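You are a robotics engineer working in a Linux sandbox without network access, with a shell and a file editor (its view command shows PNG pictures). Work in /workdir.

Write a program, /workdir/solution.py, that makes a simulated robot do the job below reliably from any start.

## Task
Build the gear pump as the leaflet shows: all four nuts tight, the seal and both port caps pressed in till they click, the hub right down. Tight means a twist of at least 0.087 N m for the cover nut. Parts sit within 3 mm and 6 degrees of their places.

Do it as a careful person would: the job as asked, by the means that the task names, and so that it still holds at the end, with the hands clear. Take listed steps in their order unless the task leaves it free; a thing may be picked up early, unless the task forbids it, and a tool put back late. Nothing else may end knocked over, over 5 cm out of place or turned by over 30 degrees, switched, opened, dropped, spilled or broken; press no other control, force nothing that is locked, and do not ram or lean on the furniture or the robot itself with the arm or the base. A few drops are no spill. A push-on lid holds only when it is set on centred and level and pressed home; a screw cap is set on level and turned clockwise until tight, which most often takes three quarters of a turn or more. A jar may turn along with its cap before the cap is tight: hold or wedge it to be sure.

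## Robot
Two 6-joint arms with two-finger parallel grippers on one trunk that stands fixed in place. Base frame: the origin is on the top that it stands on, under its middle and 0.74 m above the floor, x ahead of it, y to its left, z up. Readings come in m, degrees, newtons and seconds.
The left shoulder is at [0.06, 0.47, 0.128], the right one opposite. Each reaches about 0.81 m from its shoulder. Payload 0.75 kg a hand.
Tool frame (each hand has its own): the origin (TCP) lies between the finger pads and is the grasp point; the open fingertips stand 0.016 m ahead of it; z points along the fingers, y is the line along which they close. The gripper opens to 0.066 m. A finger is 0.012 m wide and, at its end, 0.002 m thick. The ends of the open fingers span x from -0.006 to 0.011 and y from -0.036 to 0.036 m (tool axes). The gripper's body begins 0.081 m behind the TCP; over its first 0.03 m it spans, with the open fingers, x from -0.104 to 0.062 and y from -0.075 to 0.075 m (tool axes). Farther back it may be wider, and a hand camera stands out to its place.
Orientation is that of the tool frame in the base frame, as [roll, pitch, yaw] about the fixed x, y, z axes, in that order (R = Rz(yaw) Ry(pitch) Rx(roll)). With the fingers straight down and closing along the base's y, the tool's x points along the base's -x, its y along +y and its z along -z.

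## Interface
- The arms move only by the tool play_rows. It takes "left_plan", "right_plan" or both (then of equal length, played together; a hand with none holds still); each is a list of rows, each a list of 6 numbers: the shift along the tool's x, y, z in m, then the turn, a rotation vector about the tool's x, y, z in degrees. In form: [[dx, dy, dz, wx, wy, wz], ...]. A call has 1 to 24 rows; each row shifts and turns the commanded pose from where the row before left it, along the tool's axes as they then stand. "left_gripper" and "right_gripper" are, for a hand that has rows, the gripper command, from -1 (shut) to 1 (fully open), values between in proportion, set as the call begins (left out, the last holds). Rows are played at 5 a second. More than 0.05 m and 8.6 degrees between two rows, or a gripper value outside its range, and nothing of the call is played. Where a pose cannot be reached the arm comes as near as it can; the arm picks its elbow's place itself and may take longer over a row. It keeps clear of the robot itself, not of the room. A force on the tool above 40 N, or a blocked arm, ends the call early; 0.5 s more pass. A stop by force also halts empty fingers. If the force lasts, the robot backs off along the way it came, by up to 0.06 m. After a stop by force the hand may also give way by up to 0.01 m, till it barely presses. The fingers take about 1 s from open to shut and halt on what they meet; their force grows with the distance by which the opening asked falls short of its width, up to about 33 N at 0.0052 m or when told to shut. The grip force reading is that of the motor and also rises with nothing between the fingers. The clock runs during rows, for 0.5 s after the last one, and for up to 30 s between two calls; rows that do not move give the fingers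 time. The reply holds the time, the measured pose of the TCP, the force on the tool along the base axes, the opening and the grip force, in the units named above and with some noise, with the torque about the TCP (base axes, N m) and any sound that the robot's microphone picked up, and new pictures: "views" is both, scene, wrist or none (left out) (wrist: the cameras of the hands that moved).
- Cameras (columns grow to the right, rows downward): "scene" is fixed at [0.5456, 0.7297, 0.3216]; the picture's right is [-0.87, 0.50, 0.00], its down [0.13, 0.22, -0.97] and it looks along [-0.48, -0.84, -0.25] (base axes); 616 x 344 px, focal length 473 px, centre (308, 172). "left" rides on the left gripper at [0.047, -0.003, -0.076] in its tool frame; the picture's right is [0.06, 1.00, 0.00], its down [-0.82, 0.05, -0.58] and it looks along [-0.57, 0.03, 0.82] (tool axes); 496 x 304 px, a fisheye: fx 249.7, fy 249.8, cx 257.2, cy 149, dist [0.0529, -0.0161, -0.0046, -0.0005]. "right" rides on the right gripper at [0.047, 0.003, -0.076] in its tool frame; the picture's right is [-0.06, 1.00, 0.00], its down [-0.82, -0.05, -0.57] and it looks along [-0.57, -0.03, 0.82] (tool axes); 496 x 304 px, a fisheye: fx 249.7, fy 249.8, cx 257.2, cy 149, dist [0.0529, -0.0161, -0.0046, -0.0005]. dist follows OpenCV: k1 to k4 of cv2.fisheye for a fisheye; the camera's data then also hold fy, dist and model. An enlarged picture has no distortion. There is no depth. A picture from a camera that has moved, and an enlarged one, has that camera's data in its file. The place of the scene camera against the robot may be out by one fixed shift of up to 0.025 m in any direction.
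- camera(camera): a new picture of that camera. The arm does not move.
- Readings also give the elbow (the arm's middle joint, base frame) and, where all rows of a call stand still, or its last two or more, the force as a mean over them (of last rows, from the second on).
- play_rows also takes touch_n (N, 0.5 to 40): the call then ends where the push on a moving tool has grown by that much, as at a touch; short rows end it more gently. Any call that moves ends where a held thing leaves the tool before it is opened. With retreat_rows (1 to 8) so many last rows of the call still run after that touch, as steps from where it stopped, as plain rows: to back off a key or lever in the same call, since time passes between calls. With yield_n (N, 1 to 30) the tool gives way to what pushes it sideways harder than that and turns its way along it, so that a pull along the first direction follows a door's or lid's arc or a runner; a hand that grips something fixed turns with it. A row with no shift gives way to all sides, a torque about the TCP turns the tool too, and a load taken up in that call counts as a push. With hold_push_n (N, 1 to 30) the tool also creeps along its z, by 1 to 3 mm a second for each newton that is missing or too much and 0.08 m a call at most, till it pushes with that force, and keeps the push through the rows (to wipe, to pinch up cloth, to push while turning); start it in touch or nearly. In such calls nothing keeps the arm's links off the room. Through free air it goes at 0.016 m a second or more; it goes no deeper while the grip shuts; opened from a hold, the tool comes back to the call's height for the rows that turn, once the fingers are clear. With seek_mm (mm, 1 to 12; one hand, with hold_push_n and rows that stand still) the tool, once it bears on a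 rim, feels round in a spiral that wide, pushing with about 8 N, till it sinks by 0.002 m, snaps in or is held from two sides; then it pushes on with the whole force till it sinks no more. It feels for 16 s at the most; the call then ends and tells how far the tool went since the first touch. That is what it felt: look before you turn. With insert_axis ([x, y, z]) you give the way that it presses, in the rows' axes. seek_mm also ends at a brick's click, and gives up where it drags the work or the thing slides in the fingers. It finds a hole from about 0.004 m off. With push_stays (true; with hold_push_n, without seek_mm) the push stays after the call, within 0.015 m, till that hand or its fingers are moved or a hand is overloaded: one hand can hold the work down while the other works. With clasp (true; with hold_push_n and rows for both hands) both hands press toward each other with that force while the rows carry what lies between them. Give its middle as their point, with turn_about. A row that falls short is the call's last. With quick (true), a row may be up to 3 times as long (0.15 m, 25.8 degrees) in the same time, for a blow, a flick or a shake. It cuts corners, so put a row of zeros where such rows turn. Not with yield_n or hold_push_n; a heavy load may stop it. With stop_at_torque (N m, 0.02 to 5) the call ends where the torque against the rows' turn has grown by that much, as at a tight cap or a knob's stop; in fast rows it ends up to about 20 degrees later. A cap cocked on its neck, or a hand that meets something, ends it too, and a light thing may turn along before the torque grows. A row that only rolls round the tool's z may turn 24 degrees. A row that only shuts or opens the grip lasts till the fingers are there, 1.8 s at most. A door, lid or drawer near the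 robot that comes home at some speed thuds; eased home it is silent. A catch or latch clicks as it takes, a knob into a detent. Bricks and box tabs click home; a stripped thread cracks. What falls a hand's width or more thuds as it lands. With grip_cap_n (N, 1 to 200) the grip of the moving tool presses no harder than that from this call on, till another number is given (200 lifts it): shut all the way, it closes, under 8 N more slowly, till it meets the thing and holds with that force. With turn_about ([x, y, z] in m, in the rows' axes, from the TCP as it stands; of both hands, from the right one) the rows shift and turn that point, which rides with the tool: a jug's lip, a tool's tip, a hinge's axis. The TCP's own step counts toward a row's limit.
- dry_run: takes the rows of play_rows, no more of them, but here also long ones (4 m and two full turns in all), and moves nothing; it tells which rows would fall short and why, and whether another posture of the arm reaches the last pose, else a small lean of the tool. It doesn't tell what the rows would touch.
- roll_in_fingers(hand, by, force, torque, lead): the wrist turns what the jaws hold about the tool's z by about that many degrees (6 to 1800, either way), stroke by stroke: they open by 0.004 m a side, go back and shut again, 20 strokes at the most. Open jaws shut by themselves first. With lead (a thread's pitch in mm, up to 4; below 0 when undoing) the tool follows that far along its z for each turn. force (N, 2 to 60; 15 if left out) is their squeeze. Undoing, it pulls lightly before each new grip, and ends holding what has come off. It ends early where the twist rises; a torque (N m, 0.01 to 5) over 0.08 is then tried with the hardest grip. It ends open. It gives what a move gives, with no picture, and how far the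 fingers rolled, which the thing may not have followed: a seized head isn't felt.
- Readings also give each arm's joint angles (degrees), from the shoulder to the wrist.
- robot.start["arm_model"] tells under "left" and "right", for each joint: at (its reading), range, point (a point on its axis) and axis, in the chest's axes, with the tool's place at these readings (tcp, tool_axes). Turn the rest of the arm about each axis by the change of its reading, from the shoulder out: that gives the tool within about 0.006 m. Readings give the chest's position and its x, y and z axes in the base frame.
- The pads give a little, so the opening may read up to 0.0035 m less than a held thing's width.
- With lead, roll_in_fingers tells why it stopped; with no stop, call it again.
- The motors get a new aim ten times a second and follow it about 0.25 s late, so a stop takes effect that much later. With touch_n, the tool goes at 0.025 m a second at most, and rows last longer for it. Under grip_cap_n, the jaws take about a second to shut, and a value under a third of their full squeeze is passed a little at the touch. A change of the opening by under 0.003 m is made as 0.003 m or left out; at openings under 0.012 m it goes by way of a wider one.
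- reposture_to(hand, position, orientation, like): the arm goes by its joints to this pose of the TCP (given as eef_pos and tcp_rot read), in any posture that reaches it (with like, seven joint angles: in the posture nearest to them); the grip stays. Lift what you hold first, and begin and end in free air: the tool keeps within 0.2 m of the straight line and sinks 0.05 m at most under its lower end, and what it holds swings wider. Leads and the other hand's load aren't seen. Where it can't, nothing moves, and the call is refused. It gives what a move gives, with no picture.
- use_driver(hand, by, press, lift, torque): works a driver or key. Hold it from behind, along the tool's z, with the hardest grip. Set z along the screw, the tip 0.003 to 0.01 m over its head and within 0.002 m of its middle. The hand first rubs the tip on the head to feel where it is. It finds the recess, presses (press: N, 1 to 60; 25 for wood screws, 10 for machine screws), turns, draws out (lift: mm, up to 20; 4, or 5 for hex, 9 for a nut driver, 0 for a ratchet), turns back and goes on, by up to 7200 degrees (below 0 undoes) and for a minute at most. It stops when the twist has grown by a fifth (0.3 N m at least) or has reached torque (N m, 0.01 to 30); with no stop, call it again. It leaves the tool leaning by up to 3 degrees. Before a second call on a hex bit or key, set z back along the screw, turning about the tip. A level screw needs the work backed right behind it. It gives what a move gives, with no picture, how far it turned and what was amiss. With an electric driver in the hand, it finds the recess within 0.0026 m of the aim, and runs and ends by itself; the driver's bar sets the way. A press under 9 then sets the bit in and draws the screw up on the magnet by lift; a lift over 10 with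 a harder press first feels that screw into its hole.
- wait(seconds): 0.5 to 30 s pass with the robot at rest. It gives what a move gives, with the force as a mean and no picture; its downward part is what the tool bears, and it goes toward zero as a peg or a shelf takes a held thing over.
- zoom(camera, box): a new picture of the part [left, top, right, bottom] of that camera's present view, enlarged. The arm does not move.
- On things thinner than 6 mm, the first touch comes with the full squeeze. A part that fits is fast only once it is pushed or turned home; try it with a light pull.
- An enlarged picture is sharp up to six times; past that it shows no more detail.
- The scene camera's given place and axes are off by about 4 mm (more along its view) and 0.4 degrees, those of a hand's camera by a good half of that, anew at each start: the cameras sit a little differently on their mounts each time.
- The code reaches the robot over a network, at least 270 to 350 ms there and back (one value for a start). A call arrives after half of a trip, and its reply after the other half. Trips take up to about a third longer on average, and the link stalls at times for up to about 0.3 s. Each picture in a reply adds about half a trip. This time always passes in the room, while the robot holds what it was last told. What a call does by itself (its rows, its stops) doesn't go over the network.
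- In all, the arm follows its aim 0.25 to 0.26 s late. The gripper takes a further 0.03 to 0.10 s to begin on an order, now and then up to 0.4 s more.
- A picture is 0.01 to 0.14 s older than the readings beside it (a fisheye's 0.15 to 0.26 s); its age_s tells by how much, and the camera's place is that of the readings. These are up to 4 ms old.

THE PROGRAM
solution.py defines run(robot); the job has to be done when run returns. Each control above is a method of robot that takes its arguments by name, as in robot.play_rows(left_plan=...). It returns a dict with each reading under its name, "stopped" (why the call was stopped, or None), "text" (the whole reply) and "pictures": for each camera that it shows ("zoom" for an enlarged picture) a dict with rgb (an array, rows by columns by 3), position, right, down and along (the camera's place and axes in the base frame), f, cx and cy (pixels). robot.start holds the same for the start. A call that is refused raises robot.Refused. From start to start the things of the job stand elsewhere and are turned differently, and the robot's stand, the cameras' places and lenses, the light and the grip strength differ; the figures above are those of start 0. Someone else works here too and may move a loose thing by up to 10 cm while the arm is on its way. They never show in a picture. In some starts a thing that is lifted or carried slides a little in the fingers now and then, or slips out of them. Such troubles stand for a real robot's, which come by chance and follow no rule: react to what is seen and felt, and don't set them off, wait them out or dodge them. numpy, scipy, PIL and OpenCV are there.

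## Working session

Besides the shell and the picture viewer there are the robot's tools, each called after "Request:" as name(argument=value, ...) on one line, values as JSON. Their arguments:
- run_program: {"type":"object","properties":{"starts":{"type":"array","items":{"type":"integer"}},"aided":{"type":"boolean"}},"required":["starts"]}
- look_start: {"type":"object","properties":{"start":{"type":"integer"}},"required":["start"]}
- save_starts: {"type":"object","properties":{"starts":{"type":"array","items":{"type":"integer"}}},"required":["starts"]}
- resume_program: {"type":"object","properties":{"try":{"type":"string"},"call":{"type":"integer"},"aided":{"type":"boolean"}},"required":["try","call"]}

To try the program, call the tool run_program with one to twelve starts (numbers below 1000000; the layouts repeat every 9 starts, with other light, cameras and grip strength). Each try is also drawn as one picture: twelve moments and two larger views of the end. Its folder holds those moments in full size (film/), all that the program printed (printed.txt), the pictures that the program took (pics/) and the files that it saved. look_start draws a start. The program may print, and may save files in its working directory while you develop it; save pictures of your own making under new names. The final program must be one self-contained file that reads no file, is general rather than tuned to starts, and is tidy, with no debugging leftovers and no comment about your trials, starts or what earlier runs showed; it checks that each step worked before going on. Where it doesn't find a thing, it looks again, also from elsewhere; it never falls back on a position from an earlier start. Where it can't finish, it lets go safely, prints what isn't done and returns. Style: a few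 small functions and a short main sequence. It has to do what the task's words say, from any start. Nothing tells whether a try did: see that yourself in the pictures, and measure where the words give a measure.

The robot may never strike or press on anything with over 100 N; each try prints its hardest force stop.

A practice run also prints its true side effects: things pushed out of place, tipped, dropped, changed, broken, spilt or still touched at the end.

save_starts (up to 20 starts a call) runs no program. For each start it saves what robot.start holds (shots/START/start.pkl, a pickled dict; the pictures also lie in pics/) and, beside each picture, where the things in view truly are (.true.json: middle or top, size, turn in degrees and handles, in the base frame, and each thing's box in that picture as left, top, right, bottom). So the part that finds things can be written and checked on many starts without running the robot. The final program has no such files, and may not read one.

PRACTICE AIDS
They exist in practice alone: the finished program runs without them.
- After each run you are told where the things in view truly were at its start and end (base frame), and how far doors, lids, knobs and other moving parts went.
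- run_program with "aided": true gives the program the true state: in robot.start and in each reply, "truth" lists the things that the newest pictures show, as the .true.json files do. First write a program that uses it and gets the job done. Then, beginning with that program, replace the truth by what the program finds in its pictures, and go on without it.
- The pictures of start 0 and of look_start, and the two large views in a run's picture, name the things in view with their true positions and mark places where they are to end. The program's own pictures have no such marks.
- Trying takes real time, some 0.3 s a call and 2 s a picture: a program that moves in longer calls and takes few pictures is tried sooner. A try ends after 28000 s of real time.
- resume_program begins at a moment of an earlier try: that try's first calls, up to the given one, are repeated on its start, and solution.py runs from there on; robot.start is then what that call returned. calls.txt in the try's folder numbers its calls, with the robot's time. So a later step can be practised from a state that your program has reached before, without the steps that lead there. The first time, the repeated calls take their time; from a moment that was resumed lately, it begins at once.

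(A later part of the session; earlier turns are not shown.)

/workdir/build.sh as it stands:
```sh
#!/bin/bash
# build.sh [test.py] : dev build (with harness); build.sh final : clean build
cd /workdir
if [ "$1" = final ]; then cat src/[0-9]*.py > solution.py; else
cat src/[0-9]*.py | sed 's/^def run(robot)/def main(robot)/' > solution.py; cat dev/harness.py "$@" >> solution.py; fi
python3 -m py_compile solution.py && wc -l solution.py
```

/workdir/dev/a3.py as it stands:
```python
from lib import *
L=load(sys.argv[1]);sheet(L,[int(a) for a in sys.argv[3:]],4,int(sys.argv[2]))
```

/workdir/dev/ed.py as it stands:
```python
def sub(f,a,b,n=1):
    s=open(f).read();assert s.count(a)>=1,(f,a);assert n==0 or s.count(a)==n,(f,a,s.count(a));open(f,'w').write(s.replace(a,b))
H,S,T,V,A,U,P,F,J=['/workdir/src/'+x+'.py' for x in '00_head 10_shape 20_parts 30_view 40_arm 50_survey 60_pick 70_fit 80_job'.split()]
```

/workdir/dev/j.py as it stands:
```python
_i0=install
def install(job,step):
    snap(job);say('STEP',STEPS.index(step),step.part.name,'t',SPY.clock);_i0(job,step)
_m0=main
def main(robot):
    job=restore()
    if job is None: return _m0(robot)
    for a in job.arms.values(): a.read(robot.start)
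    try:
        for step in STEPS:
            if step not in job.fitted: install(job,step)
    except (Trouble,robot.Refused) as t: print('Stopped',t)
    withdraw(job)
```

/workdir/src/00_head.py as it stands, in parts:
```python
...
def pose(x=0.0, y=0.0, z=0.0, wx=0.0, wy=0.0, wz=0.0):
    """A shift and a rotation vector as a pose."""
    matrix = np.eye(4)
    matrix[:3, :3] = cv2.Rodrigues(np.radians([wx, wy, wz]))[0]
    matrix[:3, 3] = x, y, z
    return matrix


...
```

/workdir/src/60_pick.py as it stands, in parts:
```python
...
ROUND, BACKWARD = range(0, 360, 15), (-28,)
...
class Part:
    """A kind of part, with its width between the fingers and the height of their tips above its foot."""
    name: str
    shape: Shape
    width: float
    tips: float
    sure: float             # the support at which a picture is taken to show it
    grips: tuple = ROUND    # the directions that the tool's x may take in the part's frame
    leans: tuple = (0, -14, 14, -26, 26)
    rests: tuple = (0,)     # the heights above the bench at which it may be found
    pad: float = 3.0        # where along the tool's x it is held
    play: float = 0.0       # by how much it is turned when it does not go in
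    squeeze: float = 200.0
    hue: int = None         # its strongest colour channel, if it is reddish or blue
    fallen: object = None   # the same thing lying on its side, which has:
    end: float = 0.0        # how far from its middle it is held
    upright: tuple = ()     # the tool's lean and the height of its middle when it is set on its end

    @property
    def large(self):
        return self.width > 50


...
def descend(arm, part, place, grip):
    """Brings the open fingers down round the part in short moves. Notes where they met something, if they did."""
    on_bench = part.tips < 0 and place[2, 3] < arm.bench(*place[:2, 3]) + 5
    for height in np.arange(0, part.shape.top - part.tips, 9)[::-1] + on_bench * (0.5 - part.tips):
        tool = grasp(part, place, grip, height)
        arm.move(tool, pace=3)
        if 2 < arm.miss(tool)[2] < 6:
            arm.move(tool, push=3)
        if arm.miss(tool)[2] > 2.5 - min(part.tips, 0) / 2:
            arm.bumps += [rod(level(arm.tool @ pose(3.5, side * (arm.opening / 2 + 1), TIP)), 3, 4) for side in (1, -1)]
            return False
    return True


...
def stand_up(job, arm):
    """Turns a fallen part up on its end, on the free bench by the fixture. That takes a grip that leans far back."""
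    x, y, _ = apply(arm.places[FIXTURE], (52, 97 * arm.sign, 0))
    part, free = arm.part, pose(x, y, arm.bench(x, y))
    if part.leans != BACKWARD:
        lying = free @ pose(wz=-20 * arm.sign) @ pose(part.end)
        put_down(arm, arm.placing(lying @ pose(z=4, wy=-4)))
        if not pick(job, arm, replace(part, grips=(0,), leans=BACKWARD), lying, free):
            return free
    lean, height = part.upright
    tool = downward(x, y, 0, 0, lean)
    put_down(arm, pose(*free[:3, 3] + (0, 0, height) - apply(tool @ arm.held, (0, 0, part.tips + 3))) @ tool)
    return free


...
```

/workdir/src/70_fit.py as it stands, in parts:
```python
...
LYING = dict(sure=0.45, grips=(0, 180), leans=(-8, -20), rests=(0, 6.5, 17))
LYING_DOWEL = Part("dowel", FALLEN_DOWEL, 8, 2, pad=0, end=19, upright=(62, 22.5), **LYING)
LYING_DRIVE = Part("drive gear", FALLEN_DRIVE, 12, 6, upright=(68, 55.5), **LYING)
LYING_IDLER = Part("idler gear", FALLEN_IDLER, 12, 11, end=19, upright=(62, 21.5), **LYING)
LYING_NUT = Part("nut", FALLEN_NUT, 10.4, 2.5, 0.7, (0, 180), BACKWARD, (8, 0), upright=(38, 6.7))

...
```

Request:
run_program(starts=[0,4,5,6,7,8], aided=true)

```text
start 0: the program ran to its end; ended at 898 s after 455 calls; force stops 0; side effects: none; picture: runs/033_start0/film.png
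truly, at the start (base frame, m): drive gear middle [0.069, -0.275, 0.045], turned 90.0 degrees; idler gear middle [0.069, -0.21, 0.027], turned 90.0 degrees; dowel pin middle [0.02, -0.242, 0.028], turned 90.0 degrees; wear plate middle [0.17, -0.299, 0.018], turned 90.0 degrees; dowel pin middle [0.02, -0.178, 0.028], turned 90.0 degrees; wear plate middle [0.175, -0.166, 0.018], turned 93.0 degrees; thick washer middle [0.123, 0.171, 0.018], turned 90.0 degrees; thick washer middle [0.123, 0.217, 0.018], turned 90.0 degrees; thick washer middle [0.123, 0.263, 0.018], turned 90.0 degrees; thick washer middle [0.123, 0.309, 0.018], turned 90.0 degrees; gear case middle [0.265, -0.132, 0.01], turned 88.0 degrees; front cover middle [0.063, 0.146, 0.01], turned 99.0 degrees; coupling hub middle [0.055, 0.271, 0.011], turned 113.0 degrees; cover nut middle [0.158, 0.177, 0.013], turned 84.0 degrees; cover nut middle [0.18, 0.223, 0.013], turned 81.0 degrees; cover nut middle [0.155, 0.273, 0.013], turned 91.0 degrees
truly, at the end (base frame, m): drive gear middle [0.069, -0.275, 0.045], turned 90.0 degrees; idler gear middle [0.069, -0.21, 0.027], turned 90.0 degrees; dowel pin middle [0.159, -0.211, 0.01], turned -90.0 degrees; wear plate middle [0.17, -0.299, 0.018], turned 90.0 degrees; dowel pin middle [0.02, -0.178, 0.028], turned 90.0 degrees; wear plate middle [0.175, -0.166, 0.018], turned 93.0 degrees; thick washer middle [0.123, 0.171, 0.018], turned 90.0 degrees; thick washer middle [0.123, 0.217, 0.018], turned 90.0 degrees; thick washer middle [0.123, 0.263, 0.018], turned 90.0 degrees; thick washer middle [0.123, 0.309, 0.018], turned 90.0 degrees; gear case middle [0.263, -0.128, 0.01], turned 90.0 degrees; front cover middle [0.063, 0.146, 0.01], turned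 99.0 degrees; coupling hub middle [0.055, 0.271, 0.011], turned 113.0 degrees; cover nut middle [0.158, 0.177, 0.013], turned 84.0 degrees; cover nut middle [0.18, 0.223, 0.013], turned 81.0 degrees; cover nut middle [0.155, 0.273, 0.013], turned 91.0 degrees
[43] the right arm had to stop: the dowel slipped out; trying again
d, guess, seat) for kind, guess in leads(job, arm, part)):
                                ~~~~^^^^^^^^^^^^^^^^^^^^^^^^^^^^^
  File "solution.py", line 1478, in pick
    if SPY.n>CAP: raise Enough()
                  ^^^^^^^^^^^^^^
<run_path>.Enough

calls 455 clock 898.2 real 774

start 4: the program ran to its end; ended at 985 s after 464 calls; force stops 0; side effects: none; picture: runs/033_start4/film.png
truly, at the start (base frame, m): idler gear middle [0.069, -0.21, 0.027], turned 90.0 degrees; dowel pin middle [0.02, -0.242, 0.028], turned 90.0 degrees; wear plate middle [0.169, -0.305, 0.018], turned 87.0 degrees; dowel pin middle [0.02, -0.178, 0.028], turned 90.0 degrees; wear plate middle [0.17, -0.171, 0.018], turned 90.0 degrees; thick washer middle [0.123, 0.171, 0.018], turned 90.0 degrees; thick washer middle [0.123, 0.217, 0.018], turned 90.0 degrees; thick washer middle [0.123, 0.263, 0.018], turned 90.0 degrees; thick washer middle [0.123, 0.309, 0.018], turned 90.0 degrees; gear case middle [0.269, -0.094, 0.01], turned 111.0 degrees; front cover middle [0.002, 0.153, 0.01], turned 67.0 degrees; coupling hub middle [0.033, 0.282, 0.011], turned 89.0 degrees; cover nut middle [0.167, 0.171, 0.021], turned 90.0 degrees; cover nut middle [0.181, 0.23, 0.013], turned 84.0 degrees; cover nut middle [0.175, 0.277, 0.013], turned 70.0 degrees; cover nut middle [0.167, 0.309, 0.021], turned 90.0 degrees
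truly, at the end (base frame, m): idler gear middle [0.069, -0.21, 0.027], turned 90.0 degrees; dowel pin middle [0.182, -0.243, 0.03], turned 89.0 degrees; wear plate middle [0.169, -0.305, 0.018], turned 87.0 degrees; dowel pin middle [0.02, -0.178, 0.028], turned 90.0 degrees; wear plate middle [0.17, -0.171, 0.018], turned 90.0 degrees; thick washer middle [0.123, 0.171, 0.018], turned 90.0 degrees; thick washer middle [0.123, 0.217, 0.018], turned 90.0 degrees; thick washer middle [0.123, 0.263, 0.018], turned 90.0 degrees; thick washer middle [0.123, 0.309, 0.018], turned 90.0 degrees; gear case middle [0.258, -0.094, 0.01], turned 109.0 degrees; front cover middle [0.002, 0.153, 0.01], turned 67.0 degrees; coupling hub middle [0.033, 0.282, 0.011], turned 89.0 degrees; cover nut middle [0.167, 0.171, 0.021], turned 90.0 degrees; cover nut middle [0.181, 0.23, 0.013], turned 84.0 degrees; cover nut middle [0.175, 0.277, 0.013], turned 70.0 degrees; cover nut middle [0.167, 0.309, 0.021], turned 90.0 degrees
[43] the right arm had to stop: the dowel slipped out; trying again
d, guess, seat) for kind, guess in leads(job, arm, part)):
                                ~~~~^^^^^^^^^^^^^^^^^^^^^^^^^^^^^
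  File "solution.py", line 1478, in pick
    if SPY.n>CAP: raise Enough()
                  ^^^^^^^^^^^^^^
<run_path>.Enough

calls 464 clock 985.0 real 792

start 5: the program ran to its end; ended at 672 s after 301 calls; force stops 0; side effects: none; picture: runs/033_start5/film.png
truly, at the start (base frame, m): drive gear middle [0.069, -0.275, 0.045], turned 90.0 degrees; idler gear middle [0.069, -0.21, 0.027], turned 90.0 degrees; dowel pin middle [0.02, -0.242, 0.028], turned 90.0 degrees; wear plate middle [0.17, -0.299, 0.018], turned 90.0 degrees; dowel pin middle [0.02, -0.178, 0.028], turned 90.0 degrees; wear plate middle [0.179, -0.17, 0.018], turned 92.0 degrees; thick washer middle [0.123, 0.171, 0.018], turned 90.0 degrees; thick washer middle [0.123, 0.217, 0.018], turned 90.0 degrees; thick washer middle [0.123, 0.263, 0.018], turned 90.0 degrees; thick washer middle [0.123, 0.309, 0.018], turned 90.0 degrees; gear case middle [0.274, -0.197, 0.01], turned 96.0 degrees; front cover middle [0.012, 0.148, 0.01], turned 69.0 degrees; coupling hub middle [0.001, 0.334, 0.011], turned 100.0 degrees; cover nut middle [0.158, 0.178, 0.013], turned 104.0 degrees; cover nut middle [0.172, 0.23, 0.013], turned 78.0 degrees; cover nut middle [0.158, 0.259, 0.013], turned 84.0 degrees
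truly, at the end (base frame, m): drive gear middle [0.115, 0.002, 0.062], turned 90.0 degrees; idler gear middle [0.115, 0.028, 0.044], turned 104.0 degrees; dowel pin middle [0.135, 0.015, 0.04], turned 13.0 degrees; wear plate middle [0.144, -0.314, 0.014], turned 39.0 degrees; dowel pin middle [0.02, -0.178, 0.028], turned 90.0 degrees; wear plate middle [0.182, -0.17, 0.018], turned 89.0 degrees; thick washer middle [0.123, 0.171, 0.018], turned 90.0 degrees; thick washer middle [0.123, 0.217, 0.018], turned 90.0 degrees; thick washer middle [0.123, 0.263, 0.018], turned 90.0 degrees; thick washer middle [0.123, 0.309, 0.018], turned 90.0 degrees; gear case middle [0.274, -0.197, 0.01], turned 96.0 degrees; front cover middle [0.012, 0.148, 0.01], turned 69.0 degrees; coupling hub middle [0.001, 0.334, 0.011], turned 100.0 degrees; cover nut middle [0.158, 0.178, 0.013], turned 104.0 degrees; cover nut middle [0.172, 0.23, 0.013], turned 78.0 degrees; cover nut middle [0.158, 0.259, 0.013], turned 84.0 degrees
[43] the right arm had to stop: the dowel slipped out; trying again
[152] the right arm had to stop: the drive gear slipped out; trying again
[264] the right arm had to stop: the idler gear slipped out; trying again
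calls 301 clock 672.2 real 650

start 6: the program ran to its end; ended at 652 s after 279 calls; force stops 0; side effects: none; picture: runs/033_start6/film.png
truly, at the start (base frame, m): drive gear middle [0.069, -0.275, 0.045], turned 90.0 degrees; idler gear middle [0.069, -0.21, 0.027], turned 90.0 degrees; dowel pin middle [0.02, -0.242, 0.028], turned 90.0 degrees; wear plate middle [0.176, -0.303, 0.018], turned 96.0 degrees; dowel pin middle [0.02, -0.178, 0.028], turned 90.0 degrees; wear plate middle [0.17, -0.171, 0.018], turned 90.0 degrees; thick washer middle [0.123, 0.171, 0.018], turned 90.0 degrees; thick washer middle [0.123, 0.217, 0.018], turned 90.0 degrees; thick washer middle [0.123, 0.263, 0.018], turned 90.0 degrees; thick washer middle [0.123, 0.309, 0.018], turned 90.0 degrees; gear case middle [0.297, -0.101, 0.01], turned 95.0 degrees; front cover middle [0.057, 0.164, 0.01], turned 92.0 degrees; cover nut middle [0.167, 0.171, 0.021], turned 90.0 degrees; cover nut middle [0.16, 0.231, 0.013], turned 98.0 degrees; cover nut middle [0.181, 0.283, 0.013], turned 95.0 degrees; cover nut middle [0.153, 0.295, 0.013], turned 90.0 degrees
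truly, at the end (base frame, m): drive gear middle [0.115, 0.002, 0.062], turned -30.0 degrees; idler gear middle [0.115, 0.028, 0.044], turned 75.0 degrees; dowel pin middle [0.135, 0.015, 0.04], turned -101.0 degrees; wear plate middle [0.202, -0.308, 0.011], turned 90.0 degrees; dowel pin middle [0.02, -0.178, 0.028], turned 90.0 degrees; wear plate middle [0.17, -0.171, 0.018], turned 90.0 degrees; thick washer middle [0.123, 0.171, 0.018], turned 90.0 degrees; thick washer middle [0.123, 0.217, 0.018], turned 90.0 degrees; thick washer middle [0.123, 0.263, 0.018], turned 90.0 degrees; thick washer middle [0.123, 0.309, 0.018], turned 90.0 degrees; gear case middle [0.297, -0.101, 0.01], turned 95.0 degrees; front cover middle [0.057, 0.164, 0.01], turned 92.0 degrees; coupling hub middle [-0.006, 0.323, 0.011], turned 129.0 degrees; cover nut middle [0.167, 0.171, 0.021], turned 90.0 degrees; cover nut middle [0.16, 0.231, 0.013], turned 98.0 degrees; cover nut middle [0.181, 0.283, 0.013], turned 95.0 degrees
[44] the right arm had to stop: the dowel slipped out; trying again
[141] the right arm had to stop: the drive gear slipped out; trying again
[245] the right arm had to stop: the idler gear slipped out; trying again
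calls 279 clock 651.7 real 637

start 7: the program ran to its end; ended at 344 s after 149 calls; force stops 4, the hardest at 49 N; side effects: none; picture: runs/033_start7/film.png
truly, at the start (base frame, m): drive gear middle [0.069, -0.275, 0.045], turned 90.0 degrees; idler gear middle [0.069, -0.21, 0.027], turned 90.0 degrees; dowel pin middle [0.02, -0.242, 0.028], turned 90.0 degrees; wear plate middle [0.162, -0.295, 0.018], turned 92.0 degrees; dowel pin middle [0.02, -0.178, 0.028], turned 90.0 degrees; wear plate middle [0.17, -0.171, 0.018], turned 90.0 degrees; thick washer middle [0.123, 0.171, 0.018], turned 90.0 degrees; thick washer middle [0.123, 0.217, 0.018], turned 90.0 degrees; thick washer middle [0.123, 0.263, 0.018], turned 90.0 degrees; thick washer middle [0.123, 0.309, 0.018], turned 90.0 degrees; gear case middle [0.257, -0.138, 0.01], turned 75.0 degrees; front cover middle [-0.006, 0.215, 0.01], turned 106.0 degrees; coupling hub middle [0.074, 0.269, 0.011], turned 90.0 degrees; cover nut middle [0.175, 0.184, 0.013], turned 105.0 degrees; cover nut middle [0.154, 0.213, 0.013], turned 88.0 degrees; cover nut middle [0.178, 0.241, 0.013], turned 91.0 degrees
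truly, at the end (base frame, m): drive gear middle [0.069, -0.275, 0.045], turned 90.0 degrees; idler gear middle [0.069, -0.21, 0.027], turned 90.0 degrees; dowel pin middle [0.114, -0.253, 0.004], turned -145.0 degrees; wear plate middle [0.158, -0.288, 0.017], turned 88.0 degrees; dowel pin middle [0.02, -0.178, 0.028], turned 90.0 degrees; wear plate middle [0.17, -0.171, 0.018], turned 90.0 degrees; thick washer middle [0.123, 0.171, 0.018], turned 90.0 degrees; thick washer middle [0.123, 0.217, 0.018], turned 90.0 degrees; thick washer middle [0.123, 0.263, 0.018], turned 90.0 degrees; thick washer middle [0.123, 0.309, 0.018], turned 90.0 degrees; gear case middle [0.257, -0.138, 0.01], turned 75.0 degrees; front cover middle [-0.006, 0.215, 0.01], turned 106.0 degrees; coupling hub middle [0.074, 0.269, 0.011], turned 90.0 degrees; cover nut middle [0.175, 0.184, 0.013], turned 105.0 degrees; cover nut middle [0.154, 0.213, 0.013], turned 88.0 degrees; cover nut middle [0.178, 0.241, 0.013], turned 91.0 degrees
[43] the right arm had to stop: the dowel slipped out; trying again
[67] the right arm had to stop: stopped in row 6 (right hand): the force on the tool passed its limit at 40 N (the readings are from after the stop); the commanded pose is now the measured one; trying again
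[91] the right arm had to stop: stopped in row 6 (right hand): the force on the tool passed its limit at 43 N (the readings are from after the stop); the commanded pose is now the measured one; trying again
[117] the right arm had to stop: stopped in row 5 (right hand): the force on the tool passed its limit at 49 N (the readings are from after the stop); the commanded pose is now the measured one; trying again
[143] the right arm had to stop: stopped in row 5 (right hand): the force on the tool passed its limit at 46 N (the readings are from after the stop); the commanded pose is now the measured one; trying again
[149] FAILED the dowel could not be fitted
calls 149 clock 343.8 real 336

start 8: the program ran to its end; ended at 1025 s after 468 calls; force stops 0; side effects: none; picture: runs/033_start8/film.png
truly, at the start (base frame, m): drive gear middle [0.069, -0.275, 0.045], turned 90.0 degrees; idler gear middle [0.069, -0.21, 0.027], turned 90.0 degrees; dowel pin middle [0.02, -0.242, 0.028], turned 90.0 degrees; wear plate middle [0.17, -0.299, 0.018], turned 90.0 degrees; dowel pin middle [0.02, -0.178, 0.028], turned 90.0 degrees; wear plate middle [0.167, -0.169, 0.018], turned 92.0 degrees; thick washer middle [0.123, 0.171, 0.018], turned 90.0 degrees; thick washer middle [0.123, 0.217, 0.018], turned 90.0 degrees; thick washer middle [0.123, 0.263, 0.018], turned 90.0 degrees; thick washer middle [0.123, 0.309, 0.018], turned 90.0 degrees; gear case middle [0.26, -0.227, 0.01], turned 63.0 degrees; front cover middle [0.014, 0.181, 0.01], turned 92.0 degrees; coupling hub middle [0.066, 0.318, 0.011], turned 60.0 degrees; cover nut middle [0.167, 0.171, 0.021], turned 90.0 degrees; cover nut middle [0.169, 0.233, 0.013], turned 88.0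 degrees; cover nut middle [0.172, 0.277, 0.013], turned 92.0 degrees
truly, at the end (base frame, m): drive gear middle [0.115, 0.002, 0.062], turned 0.0 degrees; idler gear middle [0.16, -0.236, 0.024], turned 113.0 degrees; dowel pin middle [0.135, 0.015, 0.04], turned -54.0 degrees; wear plate middle [0.17, -0.301, 0.018], turned 90.0 degrees; dowel pin middle [0.02, -0.178, 0.028], turned 90.0 degrees; wear plate middle [0.167, -0.168, 0.018], turned 92.0 degrees; thick washer middle [0.123, 0.171, 0.018], turned 90.0 degrees; thick washer middle [0.123, 0.217, 0.018], turned 90.0 degrees; thick washer middle [0.123, 0.263, 0.018], turned 90.0 degrees; thick washer middle [0.123, 0.309, 0.018], turned 90.0 degrees; gear case middle [0.26, -0.227, 0.01], turned 63.0 degrees; front cover middle [0.014, 0.181, 0.01], turned 92.0 degrees; coupling hub middle [0.066, 0.318, 0.011], turned 60.0 degrees; cover nut middle [0.167, 0.171, 0.021], turned 90.0 degrees; cover nut middle [0.169, 0.233, 0.013], turned 88.0 degrees; cover nut middle [0.172, 0.277, 0.013], turned 92.0 degrees
[43] the right arm had to stop: the dowel slipped out; trying again
[350] the right arm had to stop: the drive gear slipped out; trying again
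[460] the right arm had to stop: the idler gear slipped out; trying again
d, guess, seat) for kind, guess in leads(job, arm, part)):
                                ~~~~^^^^^^^^^^^^^^^^^^^^^^^^^^^^^
  File "solution.py", line 1478, in pick
    if SPY.n>CAP: raise Enough()
                  ^^^^^^^^^^^^^^
<run_path>.Enough

calls 468 clock 1024.7 real 889
```

```bash
cd /workdir; grep -v "search@\|# .* play_rows stops so far: ., the hardest at .. N$" runs/033_start7/trace.txt | grep -m1 -B13 "passed its limit" | grep -v "reach False" | cut -c1-125; grep -E "SPOT DOWEL" runs/033_start4/trace.txt | head -5 | sed 's/\.0//g' | cut -c1-160; cd dev; python3 a3.py 033_start7 250 $(grep " look f" ../runs/033_start7/trace.txt | awk '$1>49{print $1}' | head -4); cp /tmp/a.png /tmp/b.png; python3 a3.py 033_start4 250 $(grep -B99 "SPOT DOWEL" ../runs/033_start4/trace.txt| grep " look f8" | awk '$1>43{print $1}' | sort -un| sed -n '1p;4p;7p;10p'); cp /tmp/a.png /tmp/c.png;  python3 a3.py 033_start0 250 $(grep " look f" ../runs/033_start0/trace.txt | awk '$1>49{print $1}' | head -8); python3 -c "
import cv2,numpy as np
cv2.imwrite('/tmp/a.png',np.vstack([cv2.imread('/tmp/b.png'),cv2.imread('/tmp/c.png'),cv2.imread('/tmp/a.png')]))"
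```

```text
  GRIP dowel (180, -8) clear 9.0 cpu 0.02
  53 t123.3 r mv [ 101.2 -233.1   74.7] err [-0.5  0.8  0.2] [ 0.5  0.2 -0.2] F [1.1, 0.6, 2.6] w 66.1 
  54 look f670
  55 reach True 7 [ 123. -267.    2.] q [ 66. -13. 151.   9.  39. 114.]
  GRIP dowel (0, -8) clear 8.44 cpu 0.02
  57 t132.7 r mv [ 123.3 -266.7   66.7] err [ 0.6  0.  -0.1] [ 0.3 -0.2 -0.1] F [2.3, 4.4, 0.7] w 15.1 
  59 t138.4 r ARR [ 123.3 -266.7   52.7] err [0.  0.5 0.3] [-0.1 -0.1 -0.3] F [1.2, 0.5, 2.8] w 15.1 
  60 look f744
  61 t140.8 r mv [ 124.3 -266.8   46.7] err [1.3 0.3 0.3] [-0.1 -0.3 -0.3] F [-0.7, 1.1, 2.3] w 15.1 
  62 t142.8 r mv [ 124.3 -266.8   37.7] err [ 1.4 -0.3  0.2] [-0.2 -0.2 -0.5] F [-0.8, 0.5, 1.0] w 15.1 
  63 t144.8 r mv [ 124.3 -266.8   28.7] err [ 1.6  0.6 -0.2] [-0.  -0.3 -0.7] F [-0.4, 0.7, 3.5] w 15.1 
  64 t147.0 r mv [ 124.3 -266.8   19.7] err [ 0.2  0.3 -0.2] [ 0.1  0.  -0.1] F [-0.9, 0.8, 2.9] w 15.1 
  65 t148.9 r mv [ 124.3 -266.8   10.7] err [0.7 0.1 1. ] [ 0.2 -0.  -0.4] F [-0.6, 0.3, 6.9] w 15.1 
   # 66 play_rows stops so far: 1, the hardest at 40 N | stopped in row 6 (right hand): the force on the tool passed its limi
  SPOT DOWEL [ 198. -218.] [] cpu 0.85
  SPOT DOWEL [ 230 -160] [] cpu 0.88
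  SPOT DOWEL [ 230 -160] [[193, -218, 2]] cpu 0.82
  SPOT DOWEL [ 230 -160] [[192, -217, -1], [198, -189, 18]] cpu 0.79
  SPOT DOWEL [ 230 -280] [] cpu 0.8
```

View /tmp/a.png

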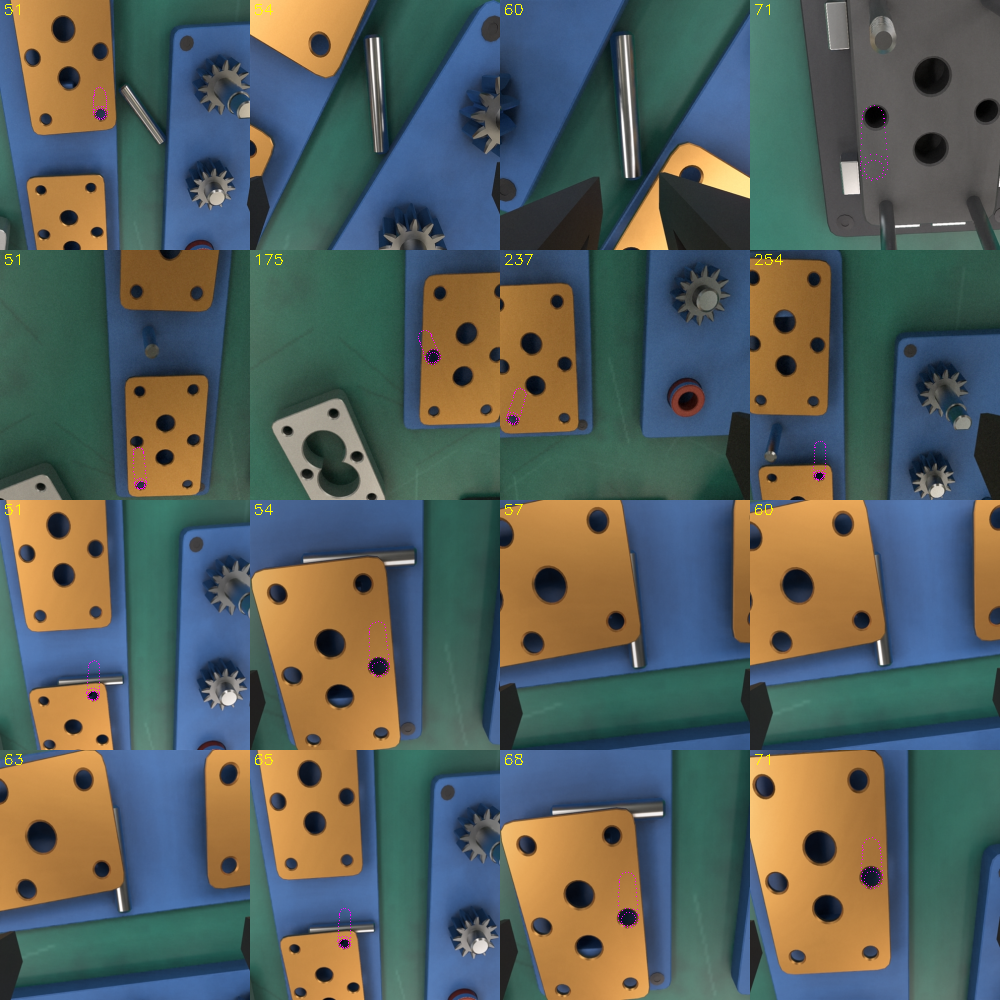

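```bash
cd /workdir/dev; cat > e8.py <<'E'
from ed import *
sub(P,'''    fallen: object = None   # the same thing lying on its side, which has:
    end: float = 0.0        # how far from its middle it is held
    upright: tuple = ()     # the tool's lean and the height of its middle when it is set on its end
''','''    end: float = 0.0        # how far from its middle it is held
    fallen: object = None   # the same thing lying on its side
    upright: tuple = ()     # to stand that up: where it is held, the tool's lean at the end, and its middle's height
''')
sub(P,'''    if part.leans != BACKWARD:
        lying = free @ pose(wz=-20 * arm.sign) @ pose(part.end)
''','''    end, lean, height = part.upright
    if part.leans != BACKWARD:
        lying = free @ pose(wz=-20 * arm.sign) @ pose(end)
''')
sub(P,"replace(part, grips=(0,), leans=BACKWARD)","replace(part, grips=(0,), leans=BACKWARD, end=end)")
sub(P,"    lean, height = part.upright\n    tool","    tool")
sub(P,"part.shape.top - part.tips, 9)[::-1]","part.shape.top - part.tips, 7.5)[::-1]")
sub(F,"pad=0, end=19, upright=(62, 22.5)","pad=0, upright=(19, 62, 22.5)")
sub(F,"upright=(68, 55.5)","upright=(0, 68, 55.5)")
sub(F,"upright=(62, 21.5)","upright=(19, 62, 21.5)")
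sub(F,"upright=(38, 6.7)","upright=(0, 38, 6.7)")
E
python3 e8.py; cd ..; cp -r src /tmp/src_034; ./build.sh dev/j.py
```

```text
1447 solution.py
```

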